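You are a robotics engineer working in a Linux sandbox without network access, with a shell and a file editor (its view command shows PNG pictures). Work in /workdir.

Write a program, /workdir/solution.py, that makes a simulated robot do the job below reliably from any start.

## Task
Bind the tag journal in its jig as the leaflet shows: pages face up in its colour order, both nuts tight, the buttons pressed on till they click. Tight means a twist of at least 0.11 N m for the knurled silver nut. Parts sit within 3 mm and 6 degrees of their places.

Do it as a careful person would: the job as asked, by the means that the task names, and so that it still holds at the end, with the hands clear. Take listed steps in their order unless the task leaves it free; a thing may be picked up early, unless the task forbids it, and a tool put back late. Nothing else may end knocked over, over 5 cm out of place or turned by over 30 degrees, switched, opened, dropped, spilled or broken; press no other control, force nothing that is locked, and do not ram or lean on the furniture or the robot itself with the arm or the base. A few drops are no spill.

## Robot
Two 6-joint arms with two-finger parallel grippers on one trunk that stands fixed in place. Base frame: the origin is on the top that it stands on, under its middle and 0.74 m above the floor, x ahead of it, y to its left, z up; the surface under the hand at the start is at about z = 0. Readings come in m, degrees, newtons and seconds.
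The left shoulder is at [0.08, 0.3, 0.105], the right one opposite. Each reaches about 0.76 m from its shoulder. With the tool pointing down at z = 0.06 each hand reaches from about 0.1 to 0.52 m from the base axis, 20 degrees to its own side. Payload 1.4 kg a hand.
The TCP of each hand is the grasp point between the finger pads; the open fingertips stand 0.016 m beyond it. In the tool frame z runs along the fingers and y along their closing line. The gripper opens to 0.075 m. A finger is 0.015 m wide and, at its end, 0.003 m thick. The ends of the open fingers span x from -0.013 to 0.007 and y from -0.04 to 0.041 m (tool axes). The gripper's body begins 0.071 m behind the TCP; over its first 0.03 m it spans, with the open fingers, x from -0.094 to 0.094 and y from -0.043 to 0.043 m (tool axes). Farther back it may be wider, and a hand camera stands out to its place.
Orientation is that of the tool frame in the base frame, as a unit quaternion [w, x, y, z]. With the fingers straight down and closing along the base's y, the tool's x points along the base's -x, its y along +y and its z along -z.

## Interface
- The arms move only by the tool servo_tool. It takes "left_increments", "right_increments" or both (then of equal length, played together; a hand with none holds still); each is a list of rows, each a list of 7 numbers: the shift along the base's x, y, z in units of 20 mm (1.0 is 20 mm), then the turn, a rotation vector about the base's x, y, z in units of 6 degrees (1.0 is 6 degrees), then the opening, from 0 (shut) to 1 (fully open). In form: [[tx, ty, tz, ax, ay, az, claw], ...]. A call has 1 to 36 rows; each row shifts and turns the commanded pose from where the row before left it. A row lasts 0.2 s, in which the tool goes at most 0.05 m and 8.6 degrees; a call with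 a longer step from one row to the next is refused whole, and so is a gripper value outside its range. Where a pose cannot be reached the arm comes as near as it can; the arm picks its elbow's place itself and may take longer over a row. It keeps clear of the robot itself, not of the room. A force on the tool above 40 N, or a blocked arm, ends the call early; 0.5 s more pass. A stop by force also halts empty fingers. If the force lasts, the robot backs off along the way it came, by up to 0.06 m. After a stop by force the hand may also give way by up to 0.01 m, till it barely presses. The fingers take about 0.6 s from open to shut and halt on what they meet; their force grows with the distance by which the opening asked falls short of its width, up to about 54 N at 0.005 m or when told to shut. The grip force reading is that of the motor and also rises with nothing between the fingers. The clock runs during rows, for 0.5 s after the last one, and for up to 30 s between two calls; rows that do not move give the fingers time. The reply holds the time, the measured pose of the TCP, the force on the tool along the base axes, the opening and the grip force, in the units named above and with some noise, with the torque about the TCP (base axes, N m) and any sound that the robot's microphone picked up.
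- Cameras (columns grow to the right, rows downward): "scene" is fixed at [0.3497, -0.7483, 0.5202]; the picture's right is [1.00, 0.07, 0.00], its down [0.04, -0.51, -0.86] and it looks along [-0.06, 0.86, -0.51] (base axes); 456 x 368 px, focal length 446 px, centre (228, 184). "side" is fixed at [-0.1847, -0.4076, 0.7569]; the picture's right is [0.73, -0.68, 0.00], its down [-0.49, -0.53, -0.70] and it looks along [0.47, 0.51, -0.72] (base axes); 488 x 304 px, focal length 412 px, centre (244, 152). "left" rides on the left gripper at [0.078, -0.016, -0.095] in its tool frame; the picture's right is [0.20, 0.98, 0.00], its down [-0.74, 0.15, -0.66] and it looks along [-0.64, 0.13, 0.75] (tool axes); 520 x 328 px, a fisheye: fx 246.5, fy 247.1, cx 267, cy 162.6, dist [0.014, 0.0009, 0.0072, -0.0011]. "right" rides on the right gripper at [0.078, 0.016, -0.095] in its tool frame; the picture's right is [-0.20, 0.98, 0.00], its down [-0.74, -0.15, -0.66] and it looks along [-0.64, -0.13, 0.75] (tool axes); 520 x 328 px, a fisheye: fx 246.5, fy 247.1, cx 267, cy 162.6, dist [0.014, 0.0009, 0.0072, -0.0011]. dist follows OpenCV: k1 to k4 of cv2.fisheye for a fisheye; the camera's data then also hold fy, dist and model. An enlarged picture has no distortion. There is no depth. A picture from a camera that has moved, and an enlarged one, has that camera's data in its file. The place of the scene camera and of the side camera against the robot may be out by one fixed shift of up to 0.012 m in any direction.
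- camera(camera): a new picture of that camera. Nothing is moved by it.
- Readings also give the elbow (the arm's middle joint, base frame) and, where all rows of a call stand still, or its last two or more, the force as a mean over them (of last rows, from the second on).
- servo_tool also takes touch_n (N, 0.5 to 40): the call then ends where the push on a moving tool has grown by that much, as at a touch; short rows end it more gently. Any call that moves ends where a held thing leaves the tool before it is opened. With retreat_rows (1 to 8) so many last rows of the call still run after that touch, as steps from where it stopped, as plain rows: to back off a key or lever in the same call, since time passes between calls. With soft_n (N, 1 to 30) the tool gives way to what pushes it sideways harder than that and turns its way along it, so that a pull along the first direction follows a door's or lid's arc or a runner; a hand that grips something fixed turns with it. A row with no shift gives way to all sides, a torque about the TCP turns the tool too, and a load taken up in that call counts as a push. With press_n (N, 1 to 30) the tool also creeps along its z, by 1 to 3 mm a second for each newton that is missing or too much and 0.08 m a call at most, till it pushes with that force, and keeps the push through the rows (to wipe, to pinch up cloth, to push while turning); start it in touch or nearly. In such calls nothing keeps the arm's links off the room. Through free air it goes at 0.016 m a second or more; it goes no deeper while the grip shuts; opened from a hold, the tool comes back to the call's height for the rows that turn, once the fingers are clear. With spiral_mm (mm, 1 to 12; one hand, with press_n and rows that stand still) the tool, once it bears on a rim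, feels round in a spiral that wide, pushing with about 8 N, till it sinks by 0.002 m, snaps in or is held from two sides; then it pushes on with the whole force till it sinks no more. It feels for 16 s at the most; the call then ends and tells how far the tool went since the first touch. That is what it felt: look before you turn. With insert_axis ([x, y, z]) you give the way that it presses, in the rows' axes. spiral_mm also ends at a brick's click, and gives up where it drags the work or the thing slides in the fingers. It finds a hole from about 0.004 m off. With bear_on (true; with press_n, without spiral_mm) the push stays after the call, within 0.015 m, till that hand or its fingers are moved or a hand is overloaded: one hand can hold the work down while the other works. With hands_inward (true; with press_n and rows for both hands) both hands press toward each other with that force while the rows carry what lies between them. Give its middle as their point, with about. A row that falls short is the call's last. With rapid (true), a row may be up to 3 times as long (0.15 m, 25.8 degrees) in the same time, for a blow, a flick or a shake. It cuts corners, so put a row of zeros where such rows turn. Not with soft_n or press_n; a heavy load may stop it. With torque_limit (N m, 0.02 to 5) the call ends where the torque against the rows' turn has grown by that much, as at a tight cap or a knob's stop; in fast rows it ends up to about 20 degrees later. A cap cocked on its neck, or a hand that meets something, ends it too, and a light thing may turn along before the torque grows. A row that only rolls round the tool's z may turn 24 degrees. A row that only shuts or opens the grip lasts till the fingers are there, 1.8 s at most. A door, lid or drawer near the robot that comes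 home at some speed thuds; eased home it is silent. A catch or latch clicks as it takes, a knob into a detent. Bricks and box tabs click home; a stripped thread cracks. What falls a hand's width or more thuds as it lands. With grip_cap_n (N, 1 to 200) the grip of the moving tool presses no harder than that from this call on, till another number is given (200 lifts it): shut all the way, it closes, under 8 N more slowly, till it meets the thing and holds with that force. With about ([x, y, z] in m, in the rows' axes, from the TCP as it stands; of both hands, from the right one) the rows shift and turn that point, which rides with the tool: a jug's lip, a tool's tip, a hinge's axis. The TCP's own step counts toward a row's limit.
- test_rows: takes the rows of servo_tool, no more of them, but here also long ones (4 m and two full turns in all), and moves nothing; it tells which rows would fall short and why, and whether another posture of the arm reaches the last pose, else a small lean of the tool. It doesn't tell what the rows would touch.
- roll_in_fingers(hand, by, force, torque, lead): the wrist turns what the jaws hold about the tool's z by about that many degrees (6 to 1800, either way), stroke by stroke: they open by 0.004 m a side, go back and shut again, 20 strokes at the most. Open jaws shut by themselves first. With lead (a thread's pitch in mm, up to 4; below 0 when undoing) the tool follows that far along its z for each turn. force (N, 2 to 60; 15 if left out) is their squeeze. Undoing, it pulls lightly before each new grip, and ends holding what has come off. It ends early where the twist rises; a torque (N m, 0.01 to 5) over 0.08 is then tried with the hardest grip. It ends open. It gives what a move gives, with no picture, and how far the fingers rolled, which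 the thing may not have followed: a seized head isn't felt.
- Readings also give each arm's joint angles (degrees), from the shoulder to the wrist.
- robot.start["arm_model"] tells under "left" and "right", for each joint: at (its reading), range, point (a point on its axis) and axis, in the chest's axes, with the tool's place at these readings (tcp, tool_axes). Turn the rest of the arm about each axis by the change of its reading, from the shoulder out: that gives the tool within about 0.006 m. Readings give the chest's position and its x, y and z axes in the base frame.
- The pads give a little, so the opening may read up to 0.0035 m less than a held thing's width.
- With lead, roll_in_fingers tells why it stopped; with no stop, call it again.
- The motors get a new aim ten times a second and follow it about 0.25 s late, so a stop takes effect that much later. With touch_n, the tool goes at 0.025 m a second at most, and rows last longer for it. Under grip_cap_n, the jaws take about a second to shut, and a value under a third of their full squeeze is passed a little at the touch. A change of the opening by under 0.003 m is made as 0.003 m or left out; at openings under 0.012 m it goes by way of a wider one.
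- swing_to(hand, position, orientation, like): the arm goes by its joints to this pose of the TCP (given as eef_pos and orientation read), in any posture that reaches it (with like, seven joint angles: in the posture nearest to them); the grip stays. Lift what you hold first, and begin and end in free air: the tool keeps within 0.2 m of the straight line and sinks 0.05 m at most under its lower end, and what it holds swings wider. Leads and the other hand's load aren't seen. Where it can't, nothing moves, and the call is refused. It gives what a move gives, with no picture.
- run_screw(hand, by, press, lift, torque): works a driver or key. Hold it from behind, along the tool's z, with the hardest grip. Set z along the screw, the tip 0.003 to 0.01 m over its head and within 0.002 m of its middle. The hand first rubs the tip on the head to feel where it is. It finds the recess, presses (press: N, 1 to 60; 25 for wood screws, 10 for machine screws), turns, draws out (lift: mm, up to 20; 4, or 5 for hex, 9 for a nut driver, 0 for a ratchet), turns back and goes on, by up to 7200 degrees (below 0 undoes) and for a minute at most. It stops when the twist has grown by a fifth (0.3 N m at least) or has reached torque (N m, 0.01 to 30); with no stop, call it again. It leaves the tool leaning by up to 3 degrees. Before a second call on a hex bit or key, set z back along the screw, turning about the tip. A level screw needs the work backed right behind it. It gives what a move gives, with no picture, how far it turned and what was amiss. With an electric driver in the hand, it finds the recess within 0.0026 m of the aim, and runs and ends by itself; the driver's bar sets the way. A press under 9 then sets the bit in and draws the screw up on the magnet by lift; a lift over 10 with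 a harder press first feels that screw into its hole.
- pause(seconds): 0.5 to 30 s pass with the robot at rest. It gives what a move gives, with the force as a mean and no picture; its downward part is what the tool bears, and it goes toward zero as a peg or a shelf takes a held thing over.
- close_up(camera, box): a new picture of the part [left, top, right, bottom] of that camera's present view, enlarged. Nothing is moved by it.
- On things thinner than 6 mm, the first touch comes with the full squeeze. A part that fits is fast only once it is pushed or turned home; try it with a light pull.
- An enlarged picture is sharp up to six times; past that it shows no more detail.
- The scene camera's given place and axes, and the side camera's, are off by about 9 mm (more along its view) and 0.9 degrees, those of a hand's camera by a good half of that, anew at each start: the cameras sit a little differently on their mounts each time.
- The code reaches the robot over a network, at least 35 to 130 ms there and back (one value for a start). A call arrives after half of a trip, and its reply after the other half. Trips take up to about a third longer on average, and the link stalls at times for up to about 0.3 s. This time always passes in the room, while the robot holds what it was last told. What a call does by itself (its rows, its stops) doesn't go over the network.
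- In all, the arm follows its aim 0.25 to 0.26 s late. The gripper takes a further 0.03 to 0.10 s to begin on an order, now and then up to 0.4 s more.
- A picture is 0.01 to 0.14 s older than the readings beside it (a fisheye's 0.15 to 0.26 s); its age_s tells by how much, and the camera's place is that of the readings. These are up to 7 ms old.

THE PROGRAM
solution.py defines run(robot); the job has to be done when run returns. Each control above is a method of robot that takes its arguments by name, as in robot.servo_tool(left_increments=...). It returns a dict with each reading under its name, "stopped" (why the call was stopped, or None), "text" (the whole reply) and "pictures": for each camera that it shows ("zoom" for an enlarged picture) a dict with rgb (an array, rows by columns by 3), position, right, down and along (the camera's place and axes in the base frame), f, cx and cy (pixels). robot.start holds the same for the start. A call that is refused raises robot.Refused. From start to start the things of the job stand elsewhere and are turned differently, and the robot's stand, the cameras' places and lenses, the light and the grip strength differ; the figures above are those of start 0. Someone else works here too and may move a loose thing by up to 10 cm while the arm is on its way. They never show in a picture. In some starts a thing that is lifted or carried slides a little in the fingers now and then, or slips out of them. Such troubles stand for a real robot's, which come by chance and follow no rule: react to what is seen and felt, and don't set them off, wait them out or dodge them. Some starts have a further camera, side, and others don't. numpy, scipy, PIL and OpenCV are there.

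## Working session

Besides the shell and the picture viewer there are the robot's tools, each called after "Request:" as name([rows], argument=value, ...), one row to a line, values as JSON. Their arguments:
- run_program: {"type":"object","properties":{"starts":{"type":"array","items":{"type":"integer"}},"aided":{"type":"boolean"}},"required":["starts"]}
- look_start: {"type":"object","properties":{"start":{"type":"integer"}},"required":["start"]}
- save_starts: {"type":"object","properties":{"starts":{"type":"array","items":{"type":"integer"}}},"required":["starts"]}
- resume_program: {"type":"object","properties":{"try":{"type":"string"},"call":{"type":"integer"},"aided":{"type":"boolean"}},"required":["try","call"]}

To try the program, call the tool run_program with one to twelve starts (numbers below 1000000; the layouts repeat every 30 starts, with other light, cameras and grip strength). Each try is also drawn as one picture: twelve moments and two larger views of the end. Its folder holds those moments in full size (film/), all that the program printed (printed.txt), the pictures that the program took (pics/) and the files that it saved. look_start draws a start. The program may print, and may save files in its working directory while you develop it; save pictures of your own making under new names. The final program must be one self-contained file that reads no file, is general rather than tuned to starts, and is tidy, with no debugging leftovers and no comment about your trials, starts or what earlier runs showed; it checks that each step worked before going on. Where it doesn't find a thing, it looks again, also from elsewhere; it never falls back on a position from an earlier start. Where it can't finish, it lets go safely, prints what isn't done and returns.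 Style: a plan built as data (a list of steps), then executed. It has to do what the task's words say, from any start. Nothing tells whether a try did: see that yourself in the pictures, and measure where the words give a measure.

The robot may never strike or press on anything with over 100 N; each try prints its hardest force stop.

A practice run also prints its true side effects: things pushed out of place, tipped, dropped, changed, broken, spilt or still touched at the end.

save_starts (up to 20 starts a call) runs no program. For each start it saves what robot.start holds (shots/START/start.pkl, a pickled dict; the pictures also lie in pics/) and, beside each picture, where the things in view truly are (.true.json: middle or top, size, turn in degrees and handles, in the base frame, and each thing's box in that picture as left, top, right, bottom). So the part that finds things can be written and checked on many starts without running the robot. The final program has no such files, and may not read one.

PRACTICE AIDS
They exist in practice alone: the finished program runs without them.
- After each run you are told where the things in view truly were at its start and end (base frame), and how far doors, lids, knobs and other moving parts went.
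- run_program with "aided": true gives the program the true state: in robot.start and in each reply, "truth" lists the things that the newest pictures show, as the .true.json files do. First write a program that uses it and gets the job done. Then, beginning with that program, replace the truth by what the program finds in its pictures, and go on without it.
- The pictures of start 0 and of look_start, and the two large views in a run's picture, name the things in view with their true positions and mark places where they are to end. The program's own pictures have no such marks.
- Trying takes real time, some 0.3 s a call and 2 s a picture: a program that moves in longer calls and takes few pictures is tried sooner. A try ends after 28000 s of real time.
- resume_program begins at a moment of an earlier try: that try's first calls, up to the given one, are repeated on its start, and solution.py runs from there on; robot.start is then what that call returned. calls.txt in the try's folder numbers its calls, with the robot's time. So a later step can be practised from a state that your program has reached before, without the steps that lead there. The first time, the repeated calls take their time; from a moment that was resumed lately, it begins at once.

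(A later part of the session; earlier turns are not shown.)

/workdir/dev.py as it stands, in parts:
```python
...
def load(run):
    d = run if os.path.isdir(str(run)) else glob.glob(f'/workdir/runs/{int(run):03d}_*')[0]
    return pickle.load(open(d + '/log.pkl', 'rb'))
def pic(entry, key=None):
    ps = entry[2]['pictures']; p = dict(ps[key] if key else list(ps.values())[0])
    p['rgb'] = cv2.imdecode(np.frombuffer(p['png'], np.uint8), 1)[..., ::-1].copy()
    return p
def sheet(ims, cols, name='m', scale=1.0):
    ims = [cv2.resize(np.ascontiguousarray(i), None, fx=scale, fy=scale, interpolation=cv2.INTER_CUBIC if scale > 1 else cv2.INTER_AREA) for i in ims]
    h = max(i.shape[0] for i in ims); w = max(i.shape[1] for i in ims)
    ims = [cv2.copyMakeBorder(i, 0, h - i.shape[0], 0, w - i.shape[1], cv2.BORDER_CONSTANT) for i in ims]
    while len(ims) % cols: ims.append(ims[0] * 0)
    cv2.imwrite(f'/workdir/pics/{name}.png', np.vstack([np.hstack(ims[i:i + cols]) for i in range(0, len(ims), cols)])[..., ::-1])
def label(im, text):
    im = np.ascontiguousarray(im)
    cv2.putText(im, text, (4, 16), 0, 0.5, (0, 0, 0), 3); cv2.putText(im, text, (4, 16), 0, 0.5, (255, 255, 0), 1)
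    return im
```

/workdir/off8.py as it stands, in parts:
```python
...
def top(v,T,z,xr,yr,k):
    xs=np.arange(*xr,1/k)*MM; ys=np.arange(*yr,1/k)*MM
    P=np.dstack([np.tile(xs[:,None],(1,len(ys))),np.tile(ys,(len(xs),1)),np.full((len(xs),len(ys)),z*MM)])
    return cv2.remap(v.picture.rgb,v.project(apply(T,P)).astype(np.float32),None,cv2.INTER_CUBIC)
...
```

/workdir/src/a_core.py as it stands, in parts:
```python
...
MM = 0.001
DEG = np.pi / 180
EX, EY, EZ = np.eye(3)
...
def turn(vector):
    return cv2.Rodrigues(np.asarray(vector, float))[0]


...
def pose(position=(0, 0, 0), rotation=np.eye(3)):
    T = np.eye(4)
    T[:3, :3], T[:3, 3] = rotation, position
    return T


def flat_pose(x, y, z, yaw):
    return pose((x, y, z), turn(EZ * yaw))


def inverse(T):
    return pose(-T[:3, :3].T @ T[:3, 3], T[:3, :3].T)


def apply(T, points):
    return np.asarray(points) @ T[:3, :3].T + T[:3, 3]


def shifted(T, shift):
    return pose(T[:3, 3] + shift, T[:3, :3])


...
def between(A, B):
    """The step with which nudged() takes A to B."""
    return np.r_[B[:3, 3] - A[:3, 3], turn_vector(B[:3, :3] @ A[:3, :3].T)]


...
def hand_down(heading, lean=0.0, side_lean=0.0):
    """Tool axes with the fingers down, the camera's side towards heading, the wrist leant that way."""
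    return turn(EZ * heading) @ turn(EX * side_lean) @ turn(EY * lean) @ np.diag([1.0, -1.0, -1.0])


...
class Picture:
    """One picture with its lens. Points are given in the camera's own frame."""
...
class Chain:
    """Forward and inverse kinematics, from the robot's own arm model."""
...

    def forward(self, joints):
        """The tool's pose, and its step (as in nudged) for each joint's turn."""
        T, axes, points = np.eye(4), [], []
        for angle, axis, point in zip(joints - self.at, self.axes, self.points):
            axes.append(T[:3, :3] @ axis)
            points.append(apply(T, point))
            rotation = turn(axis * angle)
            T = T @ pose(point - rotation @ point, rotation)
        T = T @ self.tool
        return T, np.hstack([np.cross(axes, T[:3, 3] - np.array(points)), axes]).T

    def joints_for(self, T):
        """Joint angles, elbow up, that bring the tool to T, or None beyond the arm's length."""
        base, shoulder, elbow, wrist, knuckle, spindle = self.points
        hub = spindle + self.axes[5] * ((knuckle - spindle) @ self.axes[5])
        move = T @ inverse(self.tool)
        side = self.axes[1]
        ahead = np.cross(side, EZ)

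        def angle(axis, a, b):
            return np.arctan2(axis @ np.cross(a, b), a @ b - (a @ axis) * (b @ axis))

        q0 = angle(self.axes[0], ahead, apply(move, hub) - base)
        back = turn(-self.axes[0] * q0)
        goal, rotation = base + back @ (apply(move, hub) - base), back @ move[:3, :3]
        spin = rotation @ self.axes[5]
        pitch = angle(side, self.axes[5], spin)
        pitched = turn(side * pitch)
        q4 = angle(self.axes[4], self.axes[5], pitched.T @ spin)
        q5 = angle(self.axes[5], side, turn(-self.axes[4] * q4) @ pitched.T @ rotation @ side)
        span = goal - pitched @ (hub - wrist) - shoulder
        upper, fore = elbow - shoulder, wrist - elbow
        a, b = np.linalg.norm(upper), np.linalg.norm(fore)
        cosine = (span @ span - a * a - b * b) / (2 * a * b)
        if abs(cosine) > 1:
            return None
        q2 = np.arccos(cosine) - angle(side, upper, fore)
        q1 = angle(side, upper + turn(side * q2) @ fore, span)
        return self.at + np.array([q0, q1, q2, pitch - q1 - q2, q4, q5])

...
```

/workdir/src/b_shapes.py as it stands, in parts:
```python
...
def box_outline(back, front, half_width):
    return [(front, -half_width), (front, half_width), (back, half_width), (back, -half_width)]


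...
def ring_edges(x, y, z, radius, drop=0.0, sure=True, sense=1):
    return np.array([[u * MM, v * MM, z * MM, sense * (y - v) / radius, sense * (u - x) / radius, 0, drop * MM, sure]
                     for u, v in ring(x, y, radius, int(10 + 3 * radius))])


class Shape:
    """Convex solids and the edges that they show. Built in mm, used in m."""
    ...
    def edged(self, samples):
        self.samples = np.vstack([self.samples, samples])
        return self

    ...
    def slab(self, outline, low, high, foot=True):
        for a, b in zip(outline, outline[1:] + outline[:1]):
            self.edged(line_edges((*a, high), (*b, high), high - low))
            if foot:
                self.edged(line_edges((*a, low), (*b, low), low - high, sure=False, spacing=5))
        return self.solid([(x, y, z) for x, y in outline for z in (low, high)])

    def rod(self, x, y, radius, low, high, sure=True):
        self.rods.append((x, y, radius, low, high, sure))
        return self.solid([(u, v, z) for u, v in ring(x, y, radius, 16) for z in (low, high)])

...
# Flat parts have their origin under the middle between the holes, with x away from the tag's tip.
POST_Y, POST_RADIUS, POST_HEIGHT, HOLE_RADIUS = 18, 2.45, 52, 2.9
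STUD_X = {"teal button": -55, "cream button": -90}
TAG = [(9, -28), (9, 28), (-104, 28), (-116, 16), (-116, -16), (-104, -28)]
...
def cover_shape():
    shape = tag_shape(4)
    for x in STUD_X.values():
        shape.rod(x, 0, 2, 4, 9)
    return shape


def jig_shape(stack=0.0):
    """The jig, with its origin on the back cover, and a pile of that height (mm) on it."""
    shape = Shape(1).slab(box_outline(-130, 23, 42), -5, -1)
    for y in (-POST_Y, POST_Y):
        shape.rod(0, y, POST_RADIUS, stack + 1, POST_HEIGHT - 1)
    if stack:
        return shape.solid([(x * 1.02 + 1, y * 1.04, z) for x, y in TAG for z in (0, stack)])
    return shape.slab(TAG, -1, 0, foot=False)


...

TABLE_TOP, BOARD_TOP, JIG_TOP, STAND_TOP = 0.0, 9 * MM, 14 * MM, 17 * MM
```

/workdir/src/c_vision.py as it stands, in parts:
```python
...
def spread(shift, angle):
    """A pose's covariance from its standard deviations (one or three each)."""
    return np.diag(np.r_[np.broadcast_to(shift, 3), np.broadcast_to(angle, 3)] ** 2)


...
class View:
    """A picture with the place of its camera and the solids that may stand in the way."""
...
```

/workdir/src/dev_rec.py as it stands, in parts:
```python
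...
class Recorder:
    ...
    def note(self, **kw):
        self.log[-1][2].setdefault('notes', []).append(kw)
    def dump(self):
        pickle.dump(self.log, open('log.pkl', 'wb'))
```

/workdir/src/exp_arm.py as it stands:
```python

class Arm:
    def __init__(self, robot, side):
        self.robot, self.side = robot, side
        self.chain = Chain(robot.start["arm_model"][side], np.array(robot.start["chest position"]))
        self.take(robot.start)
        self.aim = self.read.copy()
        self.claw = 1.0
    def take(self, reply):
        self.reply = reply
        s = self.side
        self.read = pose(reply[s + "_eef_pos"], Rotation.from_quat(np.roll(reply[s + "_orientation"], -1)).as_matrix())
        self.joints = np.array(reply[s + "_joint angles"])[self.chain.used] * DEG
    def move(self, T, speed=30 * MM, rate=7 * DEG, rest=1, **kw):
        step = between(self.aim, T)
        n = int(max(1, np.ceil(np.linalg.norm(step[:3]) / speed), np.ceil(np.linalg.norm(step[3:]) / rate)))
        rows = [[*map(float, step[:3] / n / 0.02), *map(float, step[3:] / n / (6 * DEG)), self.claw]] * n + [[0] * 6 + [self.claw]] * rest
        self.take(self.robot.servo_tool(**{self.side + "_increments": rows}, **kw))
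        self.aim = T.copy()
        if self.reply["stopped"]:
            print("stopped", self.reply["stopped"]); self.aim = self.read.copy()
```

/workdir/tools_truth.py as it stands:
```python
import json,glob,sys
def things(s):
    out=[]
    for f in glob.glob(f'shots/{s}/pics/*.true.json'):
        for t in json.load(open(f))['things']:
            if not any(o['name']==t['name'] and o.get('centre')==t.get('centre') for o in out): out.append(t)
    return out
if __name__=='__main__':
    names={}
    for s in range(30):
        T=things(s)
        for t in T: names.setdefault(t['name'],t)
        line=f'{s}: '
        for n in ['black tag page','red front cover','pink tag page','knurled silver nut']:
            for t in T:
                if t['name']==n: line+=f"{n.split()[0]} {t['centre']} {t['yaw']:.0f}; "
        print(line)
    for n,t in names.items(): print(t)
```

View /workdir/pics/m.png

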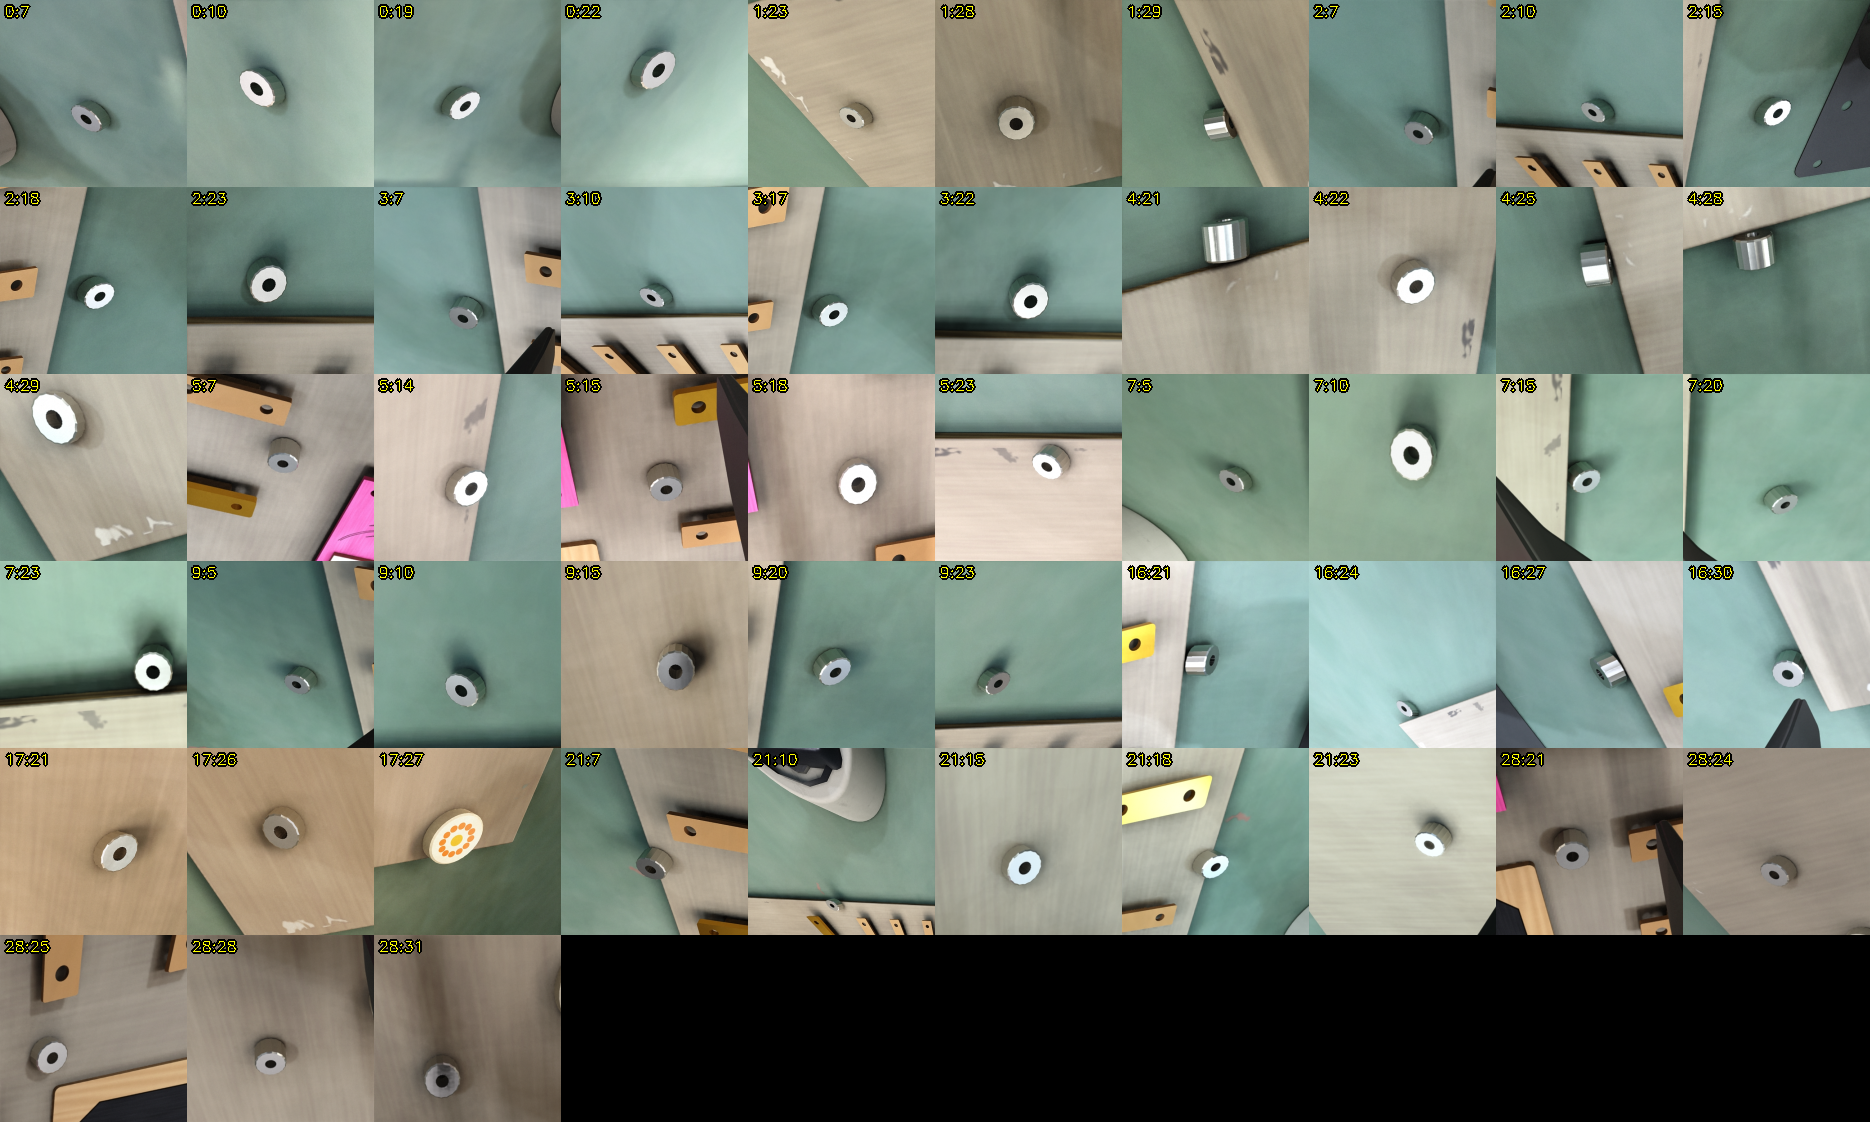

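```bash
cd /workdir && cat > src/exp4.py <<'EOF'

def run(robot):
    robot = Recorder(robot, jpeg=True)
    try:
        arm = Arm(robot, "left")
        def snap(tag):
            robot.camera(camera="left"); robot.note(tag=tag, aim=arm.aim.copy())
        def wait(n, tag):
            for _ in range(n):
                arm.take(robot.pause(seconds=0.5)); snap(tag)
        T = pose((.348, .032, .11), hand_down(90 * DEG, 10 * DEG))
        arm.move(T); snap('arrive'); wait(10, 'rest')
        for d in ((1,0,0),(-1,0,0),(0,1,0),(0,-1,0),(0,-30,0),(0,30,0)):
            T = shifted(T, np.array(d) * MM); arm.move(T, speed=4*MM, rest=0); snap(str(d)); wait(3, 'rest')
        for d in (-3,-3,-3,-3,12):
            T = shifted(T, EZ * d * MM); arm.move(T, speed=1*MM, rest=0); snap('z%d'%d)
        T = pose((.33, .032 - .07, .11), hand_down(90 * DEG, 0))
        arm.claw = 0.3
        arm.move(T); arm.move(shifted(T, -EZ * .06)); snap('low')
        arm.move(shifted(T, -EZ * .1), speed=2*MM, rest=0, touch_n=4); snap('touch'); print(arm.reply['text']); wait(3, 'rest')
        for d in (-2,-2,-2,2,2,2,2,10):
            arm.move(shifted(arm.aim, EZ * d * MM), speed=1*MM, rest=0); snap('z%d'%d); wait(2, 'rest')
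        T = shifted(T, -EZ * .04)
        arm.take(robot.swing_to(hand="left", position=list(map(float,T[:3,3])), orientation=list(map(float,np.roll(Rotation.from_matrix(T[:3,:3]).as_quat(),1))), like=arm.reply["left_joint angles"]))
        arm.aim = T; snap('swing'); print(arm.reply['text']); wait(4, 'rest')
        arm.move(shifted(arm.aim, EZ * 5 * MM), speed=1*MM, rest=0); snap('z5'); wait(3, 'rest')
    finally:
        robot.dump()
EOF
cat src/a_core.py src/dev_rec.py src/exp_arm.py src/exp4.py > solution.py
```

```text
(no output)
```

Request:
run_program(starts=[0], aided=true)

```text
start 0: the program ran to its end; ended at 98 s after 157 calls; force stops 0; side effects: none; picture: runs/009_start0/film.png
truly, at the start (base frame, m): black tag page middle [0.243, 0.295, 0.02], turned -90.0 degrees; brown spacer strip middle [0.233, 0.18, 0.019], turned -90.0 degrees; pink tag page middle [0.338, -0.195, 0.02], turned -90.0 degrees; brown spacer strip middle [0.233, 0.124, 0.019], turned -90.0 degrees; cream tag page middle [0.433, 0.145, 0.02], turned -90.0 degrees; brown spacer strip middle [0.233, 0.068, 0.019], turned -90.0 degrees; teal tag page middle [0.338, 0.295, 0.02], turned -90.0 degrees; brown spacer strip middle [0.233, 0.012, 0.019], turned -90.0 degrees; yellow tag page middle [0.338, 0.145, 0.02], turned -90.0 degrees; brown spacer strip middle [0.233, -0.044, 0.019], turned -90.0 degrees; purple tag page middle [0.433, 0.295, 0.02], turned -90.0 degrees; brown spacer strip middle [0.233, -0.1, 0.019], turned -90.0 degrees; red front cover middle [0.433, -0.195, 0.022], turned -90.0 degrees; brass binding bar middle [0.233, -0.18, 0.019], turned -90.0 degrees; knurled silver nut middle [0.11, 0.001, 0.006], turned 85.0 degrees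; knurled silver nut middle [0.065, -0.1, 0.006], turned 15.0 degrees
truly, at the end (base frame, m): black tag page middle [0.243, 0.295, 0.02], turned -90.0 degrees; brown spacer strip middle [0.233, 0.18, 0.019], turned -90.0 degrees; pink tag page middle [0.338, -0.195, 0.02], turned -90.0 degrees; brown spacer strip middle [0.233, 0.124, 0.019], turned -90.0 degrees; cream tag page middle [0.433, 0.145, 0.02], turned -90.0 degrees; brown spacer strip middle [0.233, 0.068, 0.019], turned -90.0 degrees; teal tag page middle [0.338, 0.295, 0.02], turned -90.0 degrees; brown spacer strip middle [0.233, 0.012, 0.019], turned -90.0 degrees; yellow tag page middle [0.338, 0.145, 0.02], turned -90.0 degrees; brown spacer strip middle [0.233, -0.044, 0.019], turned -90.0 degrees; purple tag page middle [0.433, 0.295, 0.02], turned -90.0 degrees; brown spacer strip middle [0.233, -0.1, 0.019], turned -90.0 degrees; red front cover middle [0.433, -0.195, 0.022], turned -90.0 degrees; brass binding bar middle [0.233, -0.18, 0.019], turned -90.0 degrees; knurled silver nut middle [0.11, 0.001, 0.006], turned 85.0 degrees; knurled silver nut middle [0.065, -0.1, 0.006], turned 15.0 degrees
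stopped stopped in row 5 (left hand): the force on the tool changed by as much as was asked; the commanded pose now lies on the row's line, as far along as the tool got
time_s: 55.1
left_eef_pos: [0.33, -0.0251, 0.0395]
left_orientation: [0.011, 0.708, 0.706, -0.012]
left_force: [3.0, -4.3, 0.1]
left_moment: [-0.02, 0.07, -0.03]
left_opening: 0.0223
left_finger_force: 0.1
left_joint angles: [53.4, 42.9, 0.0, 64.7, 71.0, 88.8, -36.8]
left_elbow: [0.1789, 0.1401, 0.298]
right_eef_pos: [0.3981, -0.2977, 0.1311]
right_orientation: [0.001, 0.002, 1.0, 0.003]
right_force: [-0.3, -0.1, 0.1]
right_moment: [-0.02, -0.02, -0.03]
right_opening: 0.075
right_finger_force: 0.1
right_joint angles: [0.2, 24.9, 0.0, 72.7, 82.3, 89.7, 0.4]
right_elbow: [0.191, -0.3, 0.3451]
left joints allow a turn about the tool's z of: [80.0, -160.0]
chest position: [0.0, -0.0001, 0.1051]
chest axes: [[1.0, 0.0, 0.0], [0.0, 1.0, 0.0], [0.0, 0.0, 1.0]]
stopped in row 5 (left hand): the force on the tool changed by as much as was asked; the commanded pose now lies on the row's line, as far along as the tool got
time_s: 88.6
left_eef_pos: [0.3301, -0.0383, 0.0705]
left_orientation: [0.001, 0.708, 0.707, -0.002]
left_force: [-4.5, 8.5, -1.9]
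left_moment: [-0.07, 0.04, -0.04]
left_opening: 0.0223
left_finger_force: 0.2
left_joint angles: [54.7, 48.2, 0.0, 48.7, 83.0, 89.7, -35.5]
left_elbow: [0.185, 0.123, 0.281]
right_eef_pos: [0.3981, -0.2977, 0.1312]
right_orientation: [0.001, 0.002, 1.0, 0.003]
right_force: [0.4, 0.5, 0.0]
right_moment: [0.01, 0.02, 0.01]
right_opening: 0.075
right_finger_force: 0.1
right_joint angles: [0.2, 24.9, 0.0, 72.7, 82.3, 89.7, 0.4]
right_elbow: [0.191, -0.3, 0.3451]
chest position: [0.0, -0.0001, 0.1051]
chest axes: [[1.0, 0.0, 0.0], [0.0, 1.0, 0.0], [0.0, 0.0, 1.0]]
```

```bash
cd /workdir && cat > off9.py <<'EOF'
from off5 import *
L=load(sys.argv[1]); st=L[0][2]; h='left'; ch=Chain(st['arm_model'][h],np.array(st['chest position']))
X=pose(np.array([.16,-1.65,122.84])*MM,turn(np.array([34.38,27.96,-74.74])*DEG))
np.set_printoptions(precision=1,formatter={'float':lambda x:f'{x:5.1f}'})
for e in L:
    if 'left_eef_pos' in e[2]: d=e[2]
    for n in e[2].get('notes',[]):
        R=Picture(pic(e)).read@X; E=pose(d[h+'_eef_pos'],Rotation.from_quat(np.roll(d[h+'_orientation'],-1)).as_matrix())
        print(f"{d['time_s']:5.1f} {n['tag']:11s}",between(n['aim'],R)[:3]/MM,'eef-cam',between(R,E)[:3]/MM,'dq*10',(ch.joints_for(R)-ch.joints_for(n['aim']))/DEG*10,np.array(d[h+'_force']))
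EOF
python off9.py 9
```

```text
  3.4 arrive      [ -0.9   0.2  -0.2] eef-cam [ -0.6   0.2   0.2] dq*10 [  1.7  -3.1   5.1  -3.5   3.0   4.2] [  1.5  -0.8   1.2]
  4.5 rest        [ -0.9   0.3  -0.2] eef-cam [ -0.5   0.1   0.1] dq*10 [  1.6  -3.3   5.4  -3.5   2.9   4.1] [  2.0  -1.7   1.6]
  5.6 rest        [ -0.9   0.3  -0.2] eef-cam [ -0.6   0.1  -0.0] dq*10 [  1.6  -3.2   5.3  -3.4   2.9   4.1] [  0.2  -1.0   1.3]
  6.8 rest        [ -1.0   0.3  -0.2] eef-cam [ -0.5   0.2   0.0] dq*10 [  1.6  -3.1   5.2  -3.3   2.9   4.1] [  0.6  -0.9   1.2]
  7.9 rest        [ -1.0   0.3  -0.3] eef-cam [ -0.5   0.2   0.0] dq*10 [  1.6  -3.1   5.5  -3.5   2.9   4.1] [  0.9   0.3   1.2]
  9.0 rest        [ -1.0   0.3  -0.3] eef-cam [ -0.5   0.2   0.0] dq*10 [  1.6  -3.1   5.4  -3.4   2.9   4.1] [  0.2  -0.6   1.2]
 10.1 rest        [ -1.0   0.3  -0.3] eef-cam [ -0.5   0.2   0.0] dq*10 [  1.6  -3.1   5.4  -3.4   2.9   4.0] [  0.9  -0.8   1.3]
 11.2 rest        [ -1.0   0.3  -0.4] eef-cam [ -0.6   0.2   0.0] dq*10 [  1.6  -3.0   5.6  -3.5   2.9   4.1] [  1.7  -0.2   0.5]
 12.3 rest        [ -1.0   0.3  -0.4] eef-cam [ -0.6   0.2   0.0] dq*10 [  1.6  -3.0   5.5  -3.5   2.8   4.0] [  0.1  -1.1   0.6]
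 13.4 rest        [ -1.0   0.3  -0.4] eef-cam [ -0.6   0.2   0.0] dq*10 [  1.6  -2.9   5.5  -3.4   2.8   4.0] [  0.3   0.8   0.3]
 14.6 rest        [ -1.0   0.3  -0.4] eef-cam [ -0.6   0.2   0.0] dq*10 [  1.6  -2.9   5.5  -3.4   2.8   4.0] [  0.0   0.3   0.6]
 15.4 (1, 0, 0)   [ -0.0   0.1   0.1] eef-cam [ -0.6   0.1   0.2] dq*10 [  0.9  -3.4   5.0  -5.0   3.0   3.5] [ -3.5   3.6  -2.2]
 16.5 rest        [ -0.0   0.1   0.2] eef-cam [ -0.6   0.1   0.2] dq*10 [  0.9  -3.5   4.8  -4.8   3.0   3.5] [ -4.3   3.5  -1.7]
 17.6 rest        [ -0.0   0.1   0.2] eef-cam [ -0.5   0.0   0.2] dq*10 [  0.9  -3.5   4.8  -4.9   2.9   3.5] [ -3.6   2.9  -1.2]
 18.7 rest        [  0.1  -0.0   0.2] eef-cam [ -0.6   0.1   0.2] dq*10 [  0.9  -3.2   4.4  -4.8   2.9   3.5] [ -3.8   1.8  -1.1]
 19.6 (-1, 0, 0)  [  0.6  -0.9   0.7] eef-cam [ -0.4   0.3   0.3] dq*10 [  1.2  -1.8   1.3  -4.0   2.7   2.7] [ -3.4   2.8  -1.2]
 20.7 rest        [  0.6  -0.9   0.8] eef-cam [ -0.4   0.2   0.2] dq*10 [  1.2  -1.9   1.1  -3.8   2.7   2.7] [ -3.3   2.6  -1.5]
 21.8 rest        [  0.7  -0.9   0.8] eef-cam [ -0.5   0.2   0.2] dq*10 [  1.2  -1.7   0.9  -3.8   2.7   2.6] [ -3.4   3.6  -1.4]
 22.9 rest        [  0.7  -1.0   0.8] eef-cam [ -0.5   0.3   0.3] dq*10 [  1.2  -1.6   0.7  -3.8   2.7   2.7] [ -3.5   2.1  -1.9]
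 23.7 (0, 1, 0)   [  0.5  -0.5  -0.3] eef-cam [ -0.4   0.3  -0.0] dq*10 [  1.0  -0.1   0.9  -2.8   2.8   3.3] [ -0.8   0.5  -0.5]
 24.8 rest        [  0.5  -0.5  -0.3] eef-cam [ -0.5   0.3   0.1] dq*10 [  1.0  -0.1   0.9  -2.9   2.9   3.3] [  0.6  -1.5   1.1]
 25.9 rest        [  0.5  -0.5  -0.2] eef-cam [ -0.5   0.3  -0.0] dq*10 [  1.0  -0.1   0.7  -2.7   2.8   3.3] [  1.0  -1.2   0.8]
 27.1 rest        [  0.5  -0.5  -0.2] eef-cam [ -0.5   0.3  -0.0] dq*10 [  1.0  -0.1   0.7  -2.7   2.8   3.3] [  1.2  -1.1   0.5]
 27.9 (0, -1, 0)  [  0.1  -0.4   0.0] eef-cam [ -0.6   0.2   0.4] dq*10 [  1.3  -1.8   2.7  -3.6   2.6   2.4] [ -0.9   1.2  -1.5]
 29.0 rest        [  0.1  -0.4   0.1] eef-cam [ -0.6   0.2   0.4] dq*10 [  1.3  -1.9   2.5  -3.5   2.6   2.4] [ -1.5   1.6  -1.5]
 30.1 rest        [  0.1  -0.4   0.2] eef-cam [ -0.6   0.2   0.4] dq*10 [  1.3  -1.9   2.6  -3.6   2.6   2.4] [ -1.2   1.8  -2.4]
 31.2 rest        [  0.1  -0.5   0.2] eef-cam [ -0.5   0.2   0.4] dq*10 [  1.3  -2.0   2.7  -3.7   2.6   2.4] [ -1.3   0.3  -1.5]
 33.5 (0, -30, 0) [  0.1  -1.0   0.7] eef-cam [ -0.3   0.3   0.2] dq*10 [  0.7  -3.8   4.4  -5.6  -0.7  -2.4] [ -4.0   4.8  -3.2]
 34.6 rest        [  0.1  -1.1   0.8] eef-cam [ -0.3   0.3   0.1] dq*10 [  0.8  -3.7   3.9  -5.3  -0.7  -2.3] [ -4.0   5.5  -2.3]
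 35.8 rest        [  0.1  -1.1   0.8] eef-cam [ -0.3   0.3   0.2] dq*10 [  0.8  -3.7   4.0  -5.4  -0.7  -2.3] [ -4.2   4.8  -2.1]
 36.9 rest        [  0.1  -1.1   0.8] eef-cam [ -0.3   0.3   0.2] dq*10 [  0.8  -3.8   4.1  -5.5  -0.7  -2.3] [ -3.3   4.3  -2.4]
 39.1 (0, 30, 0)  [ -0.1   0.1  -0.8] eef-cam [ -0.5  -0.1   0.2] dq*10 [  0.8   1.5  -0.2   0.2   2.6   3.0] [  4.4  -5.1   2.0]
 40.2 rest        [ -0.1   0.2  -0.8] eef-cam [ -0.5  -0.1   0.1] dq*10 [  0.7   1.4  -0.0   0.2   2.6   3.0] [  4.1  -5.3   1.6]
 41.3 rest        [ -0.1   0.2  -0.8] eef-cam [ -0.5  -0.1   0.1] dq*10 [  0.7   1.4  -0.0   0.2   2.6   3.0] [  3.6  -3.4   1.2]
 42.4 rest        [ -0.1   0.2  -0.8] eef-cam [ -0.5  -0.0   0.2] dq*10 [  0.7   1.4  -0.0   0.2   2.6   3.0] [  3.5  -3.9   1.5]
 43.8 z-3         [ -0.3   0.2  -0.9] eef-cam [ -0.3   0.3   0.2] dq*10 [  0.9   1.0   0.8  -0.2   2.5   3.0] [  5.0  -5.3   2.1]
 45.3 z-3         [ -0.5   0.8  -0.5] eef-cam [ -0.3   0.2   0.0] dq*10 [  0.5  -0.3   1.8   0.1   2.4   2.8] [ -1.2  -1.3  -0.5]
 46.7 z-3         [ -0.3   0.5  -0.4] eef-cam [ -0.4   0.2   0.3] dq*10 [  0.6  -1.5   3.2  -2.1   2.5   2.8] [  3.7  -2.5   2.6]
 48.1 z-3         [  0.0   0.1  -0.2] eef-cam [ -0.8   0.1   0.2] dq*10 [  0.7  -0.4   1.2  -1.4   2.4   2.4] [  1.9  -1.7   2.6]
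 51.1 z12         [  0.1  -0.5  -1.4] eef-cam [ -0.5   0.3   0.4] dq*10 [  1.4  -2.5   7.0  -7.7   2.5   1.7] [ -2.1   2.6  -2.5]
 53.5 low         [  1.0  11.7  -3.2] eef-cam [ -0.7   0.3  -0.1] dq*10 [-13.5 -45.2  83.4 -51.6 -11.3 -14.7] [  4.7  -5.5  -0.4]
 55.1 touch       [  0.8  -0.4   0.3] eef-cam [ -0.8   0.4  -0.3] dq*10 [ -0.3   3.4  -6.3   3.9   0.5   0.2] [  3.0  -4.3   0.1]
 56.2 rest        [  0.8  -0.4   0.3] eef-cam [ -0.8   0.4  -0.2] dq*10 [ -0.3   3.4  -6.3   3.9   0.5   0.2] [  3.5  -4.8   0.7]
 57.4 rest        [  0.7  -0.4   0.3] eef-cam [ -0.7   0.4  -0.2] dq*10 [ -0.2   3.2  -6.0   3.8   0.5   0.3] [  3.2  -4.4   0.2]
 58.5 rest        [  0.7  -0.4   0.3] eef-cam [ -0.7   0.5  -0.2] dq*10 [ -0.2   3.2  -6.0   3.8   0.5   0.3] [  1.8  -3.5   0.1]
 59.7 z-2         [  0.8   0.0   1.3] eef-cam [ -0.4   0.3   0.0] dq*10 [ -0.7   2.5  -7.0   5.6   0.5   0.2] [ -0.7  -0.6   0.2]
 60.8 rest        [  0.8   0.1   1.3] eef-cam [ -0.4   0.2   0.1] dq*10 [ -0.8   2.3  -6.7   5.4   0.6   0.2] [ -0.6  -0.9   0.1]
 61.9 rest        [  1.0   0.1   1.3] eef-cam [ -0.5   0.3   0.1] dq*10 [ -0.9   2.4  -6.9   5.5   0.6   0.2] [ -0.4   0.2  -1.4]
 63.1 z-2         [  1.3  -0.8   1.6] eef-cam [ -0.4   0.4   0.4] dq*10 [ -0.6   3.0  -8.8   5.2   0.7   0.6] [ -3.4   5.1  -0.1]
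 64.2 rest        [  1.4  -0.8   1.6] eef-cam [ -0.4   0.3   0.5] dq*10 [ -0.6   2.9  -8.7   5.0   0.7   0.6] [ -2.9   4.0  -1.1]
 65.3 rest        [  1.4  -0.8   1.6] eef-cam [ -0.4   0.3   0.5] dq*10 [ -0.6   2.9  -8.6   4.9   0.7   0.6] [ -3.2   3.7  -0.3]
 66.5 z-2         [  1.0  -0.7   2.2] eef-cam [ -0.4   0.6   0.3] dq*10 [ -0.3   2.0  -8.5   5.8   0.6   0.7] [  0.3  -1.2   0.5]
 67.7 rest        [  1.0  -0.7   2.2] eef-cam [ -0.4   0.6   0.2] dq*10 [ -0.3   2.1  -8.6   5.9   0.6   0.7] [  0.6  -0.7   0.5]
 68.8 rest        [  1.0  -0.6   2.1] eef-cam [ -0.4   0.5   0.3] dq*10 [ -0.4   1.9  -8.1   5.6   0.6   0.6] [  0.9  -1.9   1.5]
 70.0 z2          [  0.6  -0.6  -0.1] eef-cam [ -0.4   0.6   0.3] dq*10 [ -0.0   2.1  -3.5   1.2   0.6   0.7] [  2.3  -3.4   0.2]
 71.1 rest        [  0.6  -0.5  -0.1] eef-cam [ -0.4   0.6   0.3] dq*10 [ -0.0   2.2  -3.6   1.3   0.6   0.7] [  3.0  -3.3  -0.1]
 72.2 rest        [  0.5  -0.4  -0.1] eef-cam [ -0.3   0.5   0.3] dq*10 [ -0.0   1.8  -2.9   1.0   0.6   0.7] [  2.1  -3.3   1.4]
 73.4 z2          [  1.7  -0.8  -0.3] eef-cam [ -0.5   0.3  -0.1] dq*10 [ -0.9   2.7  -4.1  -0.4   0.7   0.3] [ -0.3  -2.1   0.3]
 74.5 rest        [  1.7  -0.9  -0.2] eef-cam [ -0.5   0.3  -0.1] dq*10 [ -0.9   2.6  -4.1  -0.5   0.7   0.3] [  0.1  -1.7  -0.6]
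 75.7 rest        [  1.7  -0.9  -0.1] eef-cam [ -0.5   0.3  -0.2] dq*10 [ -0.9   2.6  -4.2  -0.3   0.7   0.4] [  0.5  -1.2   0.8]
 76.9 z2          [  1.7  -1.3   0.3] eef-cam [ -0.5   0.1   0.2] dq*10 [ -0.5   3.0  -6.0   0.6   0.9   0.5] [ -2.1   1.7  -1.0]
 78.0 rest        [  1.8  -1.3   0.4] eef-cam [ -0.5   0.1   0.1] dq*10 [ -0.6   3.0  -6.4   0.8   0.9   0.5] [ -2.6   3.5  -0.9]
 79.1 rest        [  1.8  -1.3   0.4] eef-cam [ -0.5   0.1   0.2] dq*10 [ -0.6   2.9  -6.3   0.7   0.9   0.5] [ -0.9   2.3  -2.2]
 80.3 z2          [  1.9  -1.5   0.4] eef-cam [ -0.4   0.6   0.3] dq*10 [ -0.6   3.6  -7.4   1.2   0.8   0.4] [  0.7   0.6  -0.3]
 81.4 rest        [  1.9  -1.6   0.5] eef-cam [ -0.4   0.6   0.2] dq*10 [ -0.6   3.6  -7.4   1.1   0.8   0.4] [ -0.3  -0.2  -0.4]
 82.5 rest        [  1.9  -1.6   0.6] eef-cam [ -0.4   0.6   0.2] dq*10 [ -0.5   3.5  -7.5   1.3   0.8   0.4] [ -0.8  -0.4  -0.5]
 85.4 z10         [  1.4  -1.0   0.1] eef-cam [ -0.4   0.3   0.2] dq*10 [ -0.4   3.0  -5.5   0.9   0.7  -0.0] [  3.9  -5.6   0.7]
 86.5 rest        [  1.3  -0.9   0.1] eef-cam [ -0.4   0.3   0.2] dq*10 [ -0.4   2.6  -4.8   0.7   0.7   0.0] [  3.8  -4.3  -0.3]
 87.6 rest        [  1.3  -0.9   0.1] eef-cam [ -0.4   0.3   0.2] dq*10 [ -0.4   2.6  -4.9   0.7   0.7   0.0] [  3.3  -4.8   0.6]
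 88.6 swing       [  0.6  -0.6   0.6] eef-cam [ -0.5   0.3  -0.1] dq*10 [ -0.8   2.2  -5.5   2.7  -2.0  -1.6] [ -4.5   8.5  -1.9]
 89.7 rest        [  0.9  -1.6   0.7] eef-cam [ -0.7   0.4   0.4] dq*10 [ -0.4   4.6 -10.3   4.0  -2.1  -1.1] [ -3.9   6.0  -2.3]
 90.8 rest        [  0.9  -1.6   0.7] eef-cam [ -0.7   0.4   0.4] dq*10 [ -0.4   4.5 -10.2   4.0  -2.1  -1.1] [ -4.0   6.6  -1.5]
 91.9 rest        [  0.9  -1.6   0.7] eef-cam [ -0.7   0.4   0.4] dq*10 [ -0.4   4.5 -10.1   3.9  -2.1  -1.1] [ -3.0   5.7  -1.9]
 93.0 rest        [  0.9  -1.6   0.7] eef-cam [ -0.6   0.3   0.3] dq*10 [ -0.4   4.5 -10.1   3.9  -2.1  -1.1] [ -2.3   6.0  -0.9]
 94.8 z5          [  1.3  -1.1   0.9] eef-cam [ -0.8   0.4   0.2] dq*10 [ -1.2   3.8  -9.4   3.5  -2.2  -1.3] [  3.1  -1.1   2.0]
 95.9 rest        [  1.2  -1.2   0.7] eef-cam [ -0.7   0.6   0.2] dq*10 [ -1.1   4.6 -10.3   4.3  -2.2  -1.4] [ -3.6   5.4  -1.1]
 97.1 rest        [  1.2  -1.2   0.7] eef-cam [ -0.7   0.5   0.2] dq*10 [ -1.1   4.6 -10.2   4.2  -2.2  -1.4] [ -3.0   5.7  -1.5]
 98.2 rest        [  1.2  -1.2   0.7] eef-cam [ -0.7   0.5   0.1] dq*10 [ -1.1   4.6 -10.2   4.2  -2.1  -1.4] [ -2.9   5.2  -2.0]
```

```bash
cd /workdir && python -c "
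from off5 import *
L=load(9); ims=[]
for i,e in enumerate(L):
    if e[0]=='servo_tool' and 51<e[2]['time_s']<54: print(e[1]); print([l for l in e[2]['text'].split('\n') if not l.startswith(('right','chest'))])
    for n in e[2].get('notes',[]):
        if n['tag'] in('low','touch','z-2','swing'): ims.append(label(pic(e)['rgb'],n['tag']))
sheet(ims,3)
"
```

```text
{'left_increments': [[0.0, 0.0, 0.04999999999999999, 0.0, 0.0, 0.0, 1.0], [0.0, 0.0, 0.04999999999999999, 0.0, 0.0, 0.0, 1.0], [0.0, 0.0, 0.04999999999999999, 0.0, 0.0, 0.0, 1.0], [0.0, 0.0, 0.04999999999999999, 0.0, 0.0, 0.0, 1.0], [0.0, 0.0, 0.04999999999999999, 0.0, 0.0, 0.0, 1.0], [0.0, 0.0, 0.04999999999999999, 0.0, 0.0, 0.0, 1.0], [0.0, 0.0, 0.04999999999999999, 0.0, 0.0, 0.0, 1.0], [0.0, 0.0, 0.04999999999999999, 0.0, 0.0, 0.0, 1.0], [0.0, 0.0, 0.04999999999999999, 0.0, 0.0, 0.0, 1.0], [0.0, 0.0, 0.04999999999999999, 0.0, 0.0, 0.0, 1.0], [0.0, 0.0, 0.04999999999999999, 0.0, 0.0, 0.0, 1.0], [0.0, 0.0, 0.04999999999999999, 0.0, 0.0, 0.0, 1.0]]}
['time_s: 51.1', 'left_eef_pos: [0.3476, 0.0318, 0.109]', 'left_orientation: [0.064, 0.704, 0.704, -0.06]', 'left_force: [-2.1, 2.6, -2.5]', 'left_moment: [0.0, -0.04, 0.03]', 'left_opening: 0.075', 'left_finger_force: 0.1', 'left_joint angles: [44.6, 27.3, 0.0, 73.2, 72.1, 83.1, -45.0]', 'left_elbow: [0.1599, 0.2011, 0.34]', "left joints allow a turn about the tool's z of: [70.0, -170.0]"]
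{'left_increments': [[-0.2999999999999993, -1.1666666666666667, 2.3129646346357425e-16, 0.5555555555555554, -3.401796664298203e-17, 0.0, 0.3], [-0.2999999999999993, -1.1666666666666667, 2.3129646346357425e-16, 0.5555555555555554, -3.401796664298203e-17, 0.0, 0.3], [-0.2999999999999993, -1.1666666666666667, 2.3129646346357425e-16, 0.5555555555555554, -3.401796664298203e-17, 0.0, 0.3], [0, 0, 0, 0, 0, 0, 0.3]]}
['time_s: 52.3', 'left_eef_pos: [0.3319, -0.0269, 0.1092]', 'left_orientation: [0.015, 0.709, 0.705, -0.013]', 'left_force: [1.7, -2.5, 1.1]', 'left_moment: [0.02, -0.01, -0.01]', 'left_opening: 0.0223', 'left_finger_force: 0.2', 'left_joint angles: [53.3, 44.8, 0.0, 45.5, 87.7, 88.8, -36.9]', 'left_elbow: [0.1832, 0.1349, 0.2921]', 'left hand out of reach, approached as far as the arm can: row 3 (row 3: joint 4 at its end (1 is at the shoulder); short by 0.013 m and 2.0 degrees)', "left joints allow a turn about the tool's z of: [80.0, 0.0]"]
{'left_increments': [[0.0, 0.0, -1.5, 0.0, 0.0, 0.0, 0.3], [0.0, 0.0, -1.5, 0.0, 0.0, 0.0, 0.3], [0, 0, 0, 0, 0, 0, 0.3]]}
['time_s: 53.5', 'left_eef_pos: [0.3303, -0.026, 0.0467]', 'left_orientation: [0.011, 0.708, 0.706, -0.012]', 'left_force: [4.7, -5.5, -0.4]', 'left_moment: [-0.01, 0.06, -0.06]', 'left_opening: 0.0223', 'left_finger_force: 0.0', 'left_joint angles: [53.4, 43.1, 0.0, 62.8, 72.7, 88.8, -36.8]', 'left_elbow: [0.1789, 0.1389, 0.2981]', "left joints allow a turn about the tool's z of: [80.0, -160.0]"]
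```

View /workdir/pics/m.png

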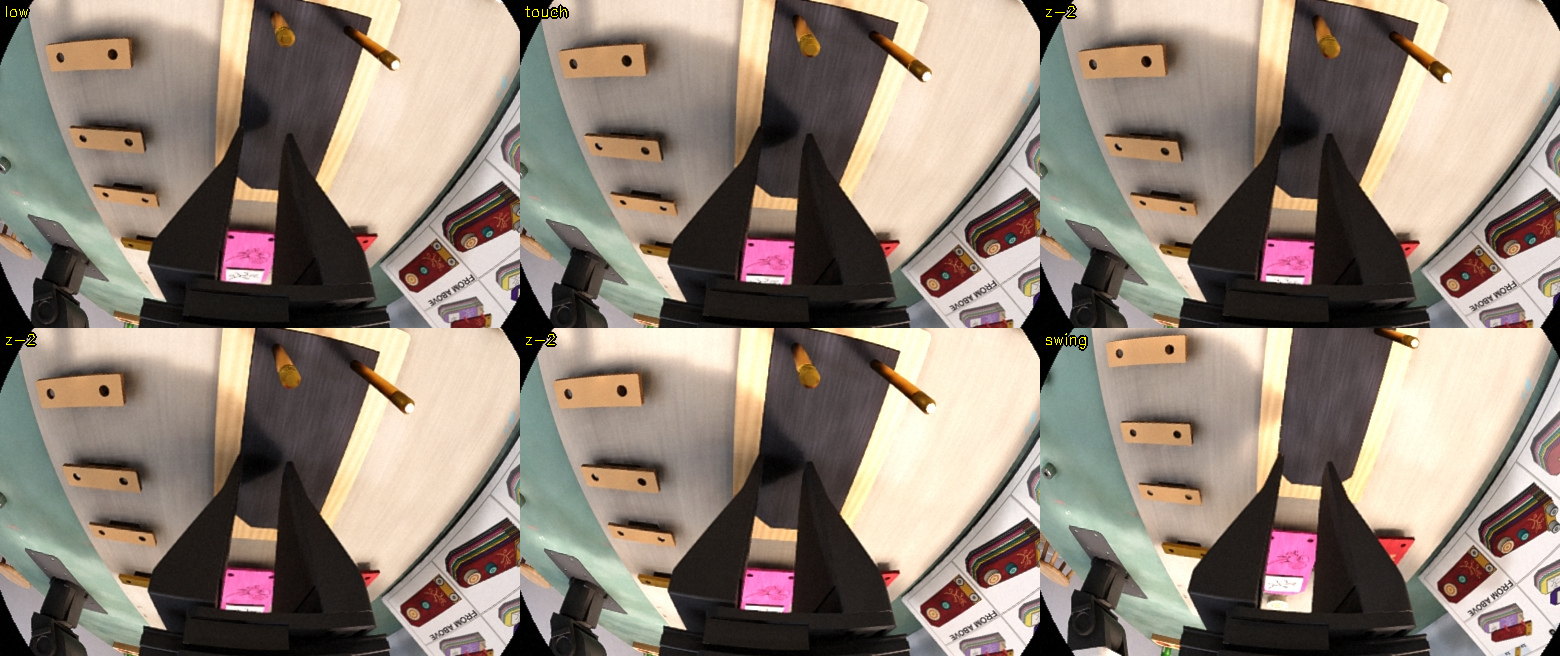

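```bash
cd /workdir
python - <<'EOF'
s=open('src/a_core.py').read()
old=s[s.index("    def forward(self, joints):"):s.index("    def joints_for(self, T):")]
new='''    def forward(self, joints):
        """The tool's pose, its step (as in nudged) for each joint's turn, and the joints' loads."""
        T, axes, points = np.eye(4), np.zeros((6, 3)), np.zeros((6, 3))
        for i, (angle, axis, point) in enumerate(zip(joints - self.at, self.axes, self.points)):
            axes[i], points[i] = T[:3, :3] @ axis, apply(T, point)
            rotation = turn(axis * angle)
            T = T @ pose(point - rotation @ point, rotation)
        T = T @ self.tool
        weights = ((2, points[2], 12), (3, points[3], 9), (6, (points[5] + T[:3, 3]) / 2, 9))
        loads = sum((np.cross(place - points, -EZ * newtons) * axes).sum(1) * (np.arange(6) < link)
                    for link, place, newtons in weights)
        return T, np.hstack([np.cross(axes, T[:3, 3] - points), axes]).T, loads

'''
s=s.replace(old,new); open('src/a_core.py','w').write(s)
s=open('src/b_shapes.py').read()
s=s.replace("18, 2.45, 52, 2.9","18, 2.5, 50, 2.9").replace('{"teal button": -55, "cream button": -90}','{"teal button": -56, "cream button": -92.8}')
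s=s.replace("shape.rod(x, 0, 2, 4, 9)","shape.rod(x, 0, 2, 4, 8, sure=False)")
s=s.replace("shape.rod(0, y, POST_RADIUS, stack + 1, POST_HEIGHT - 1)","shape.rod(0, y, POST_RADIUS, stack + 1, POST_HEIGHT - 2).edged(ring_edges(0, y, POST_HEIGHT, 1.3))")
s=s.replace("0.0, 9 * MM, 14 * MM, 17 * MM","0.0, 9 * MM, 13 * MM, 17 * MM")
open('src/b_shapes.py','w').write(s)
EOF
cat > off10.py <<'EOF'
from off8 import *
# rectified jig views
G,views=pickle.load(open('views.pkl','rb')); ims=[]
for w in views:
    if (w['run'][-1],w['i']) in [('2',33),('2',84),('0',33),('0',84),('0',90),('3',30)]:
        v=View(Picture(pic(load(w['run'])[w['i']])),w['C'],[]); b=w['b']; T=flat_pose(b[0]+.105,b[1]-.263,.013,np.pi/2)
        s=v.fit(Shape(1).slab(TAG,-.1,0,foot=False),T,spread(1*MM,.15*DEG)); print(between(T,s.pose)[:3]/MM,s.quality,apply(inverse(T),v.eye)/MM)
        im=top(v,s.pose,0,(-142,35),(-50,50),5).copy()
        for x,y in box_outline(-130,23,42)+TAG: cv2.drawMarker(im,(int((y+50)*5),int((x+142)*5)),(255,0,0),0,30)
        ims.append(im)
sheet(ims[:4],4)
EOF
python off10.py
```

```text
[-0.12  1.61 -0.55] 0.9242770765880937 [151.43  15.79 174.46]
[-0.23 -0.47  1.32] 0.971168480281319 [-102.97   17.06  176.65]
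[-0.3  -0.43  0.49] 0.8382352941176471 [ 86.11   7.78 174.15]
[-0.09  0.21  0.48] 0.9117647058823529 [-156.91   22.78  179.58]
[-0.31 -0.63  1.18] 0.8721726830391323 [-160.28   25.01  179.7 ]
[-0.54  1.3   0.01] 0.5386054906671369 [ 67.73 116.04 162.73]
```

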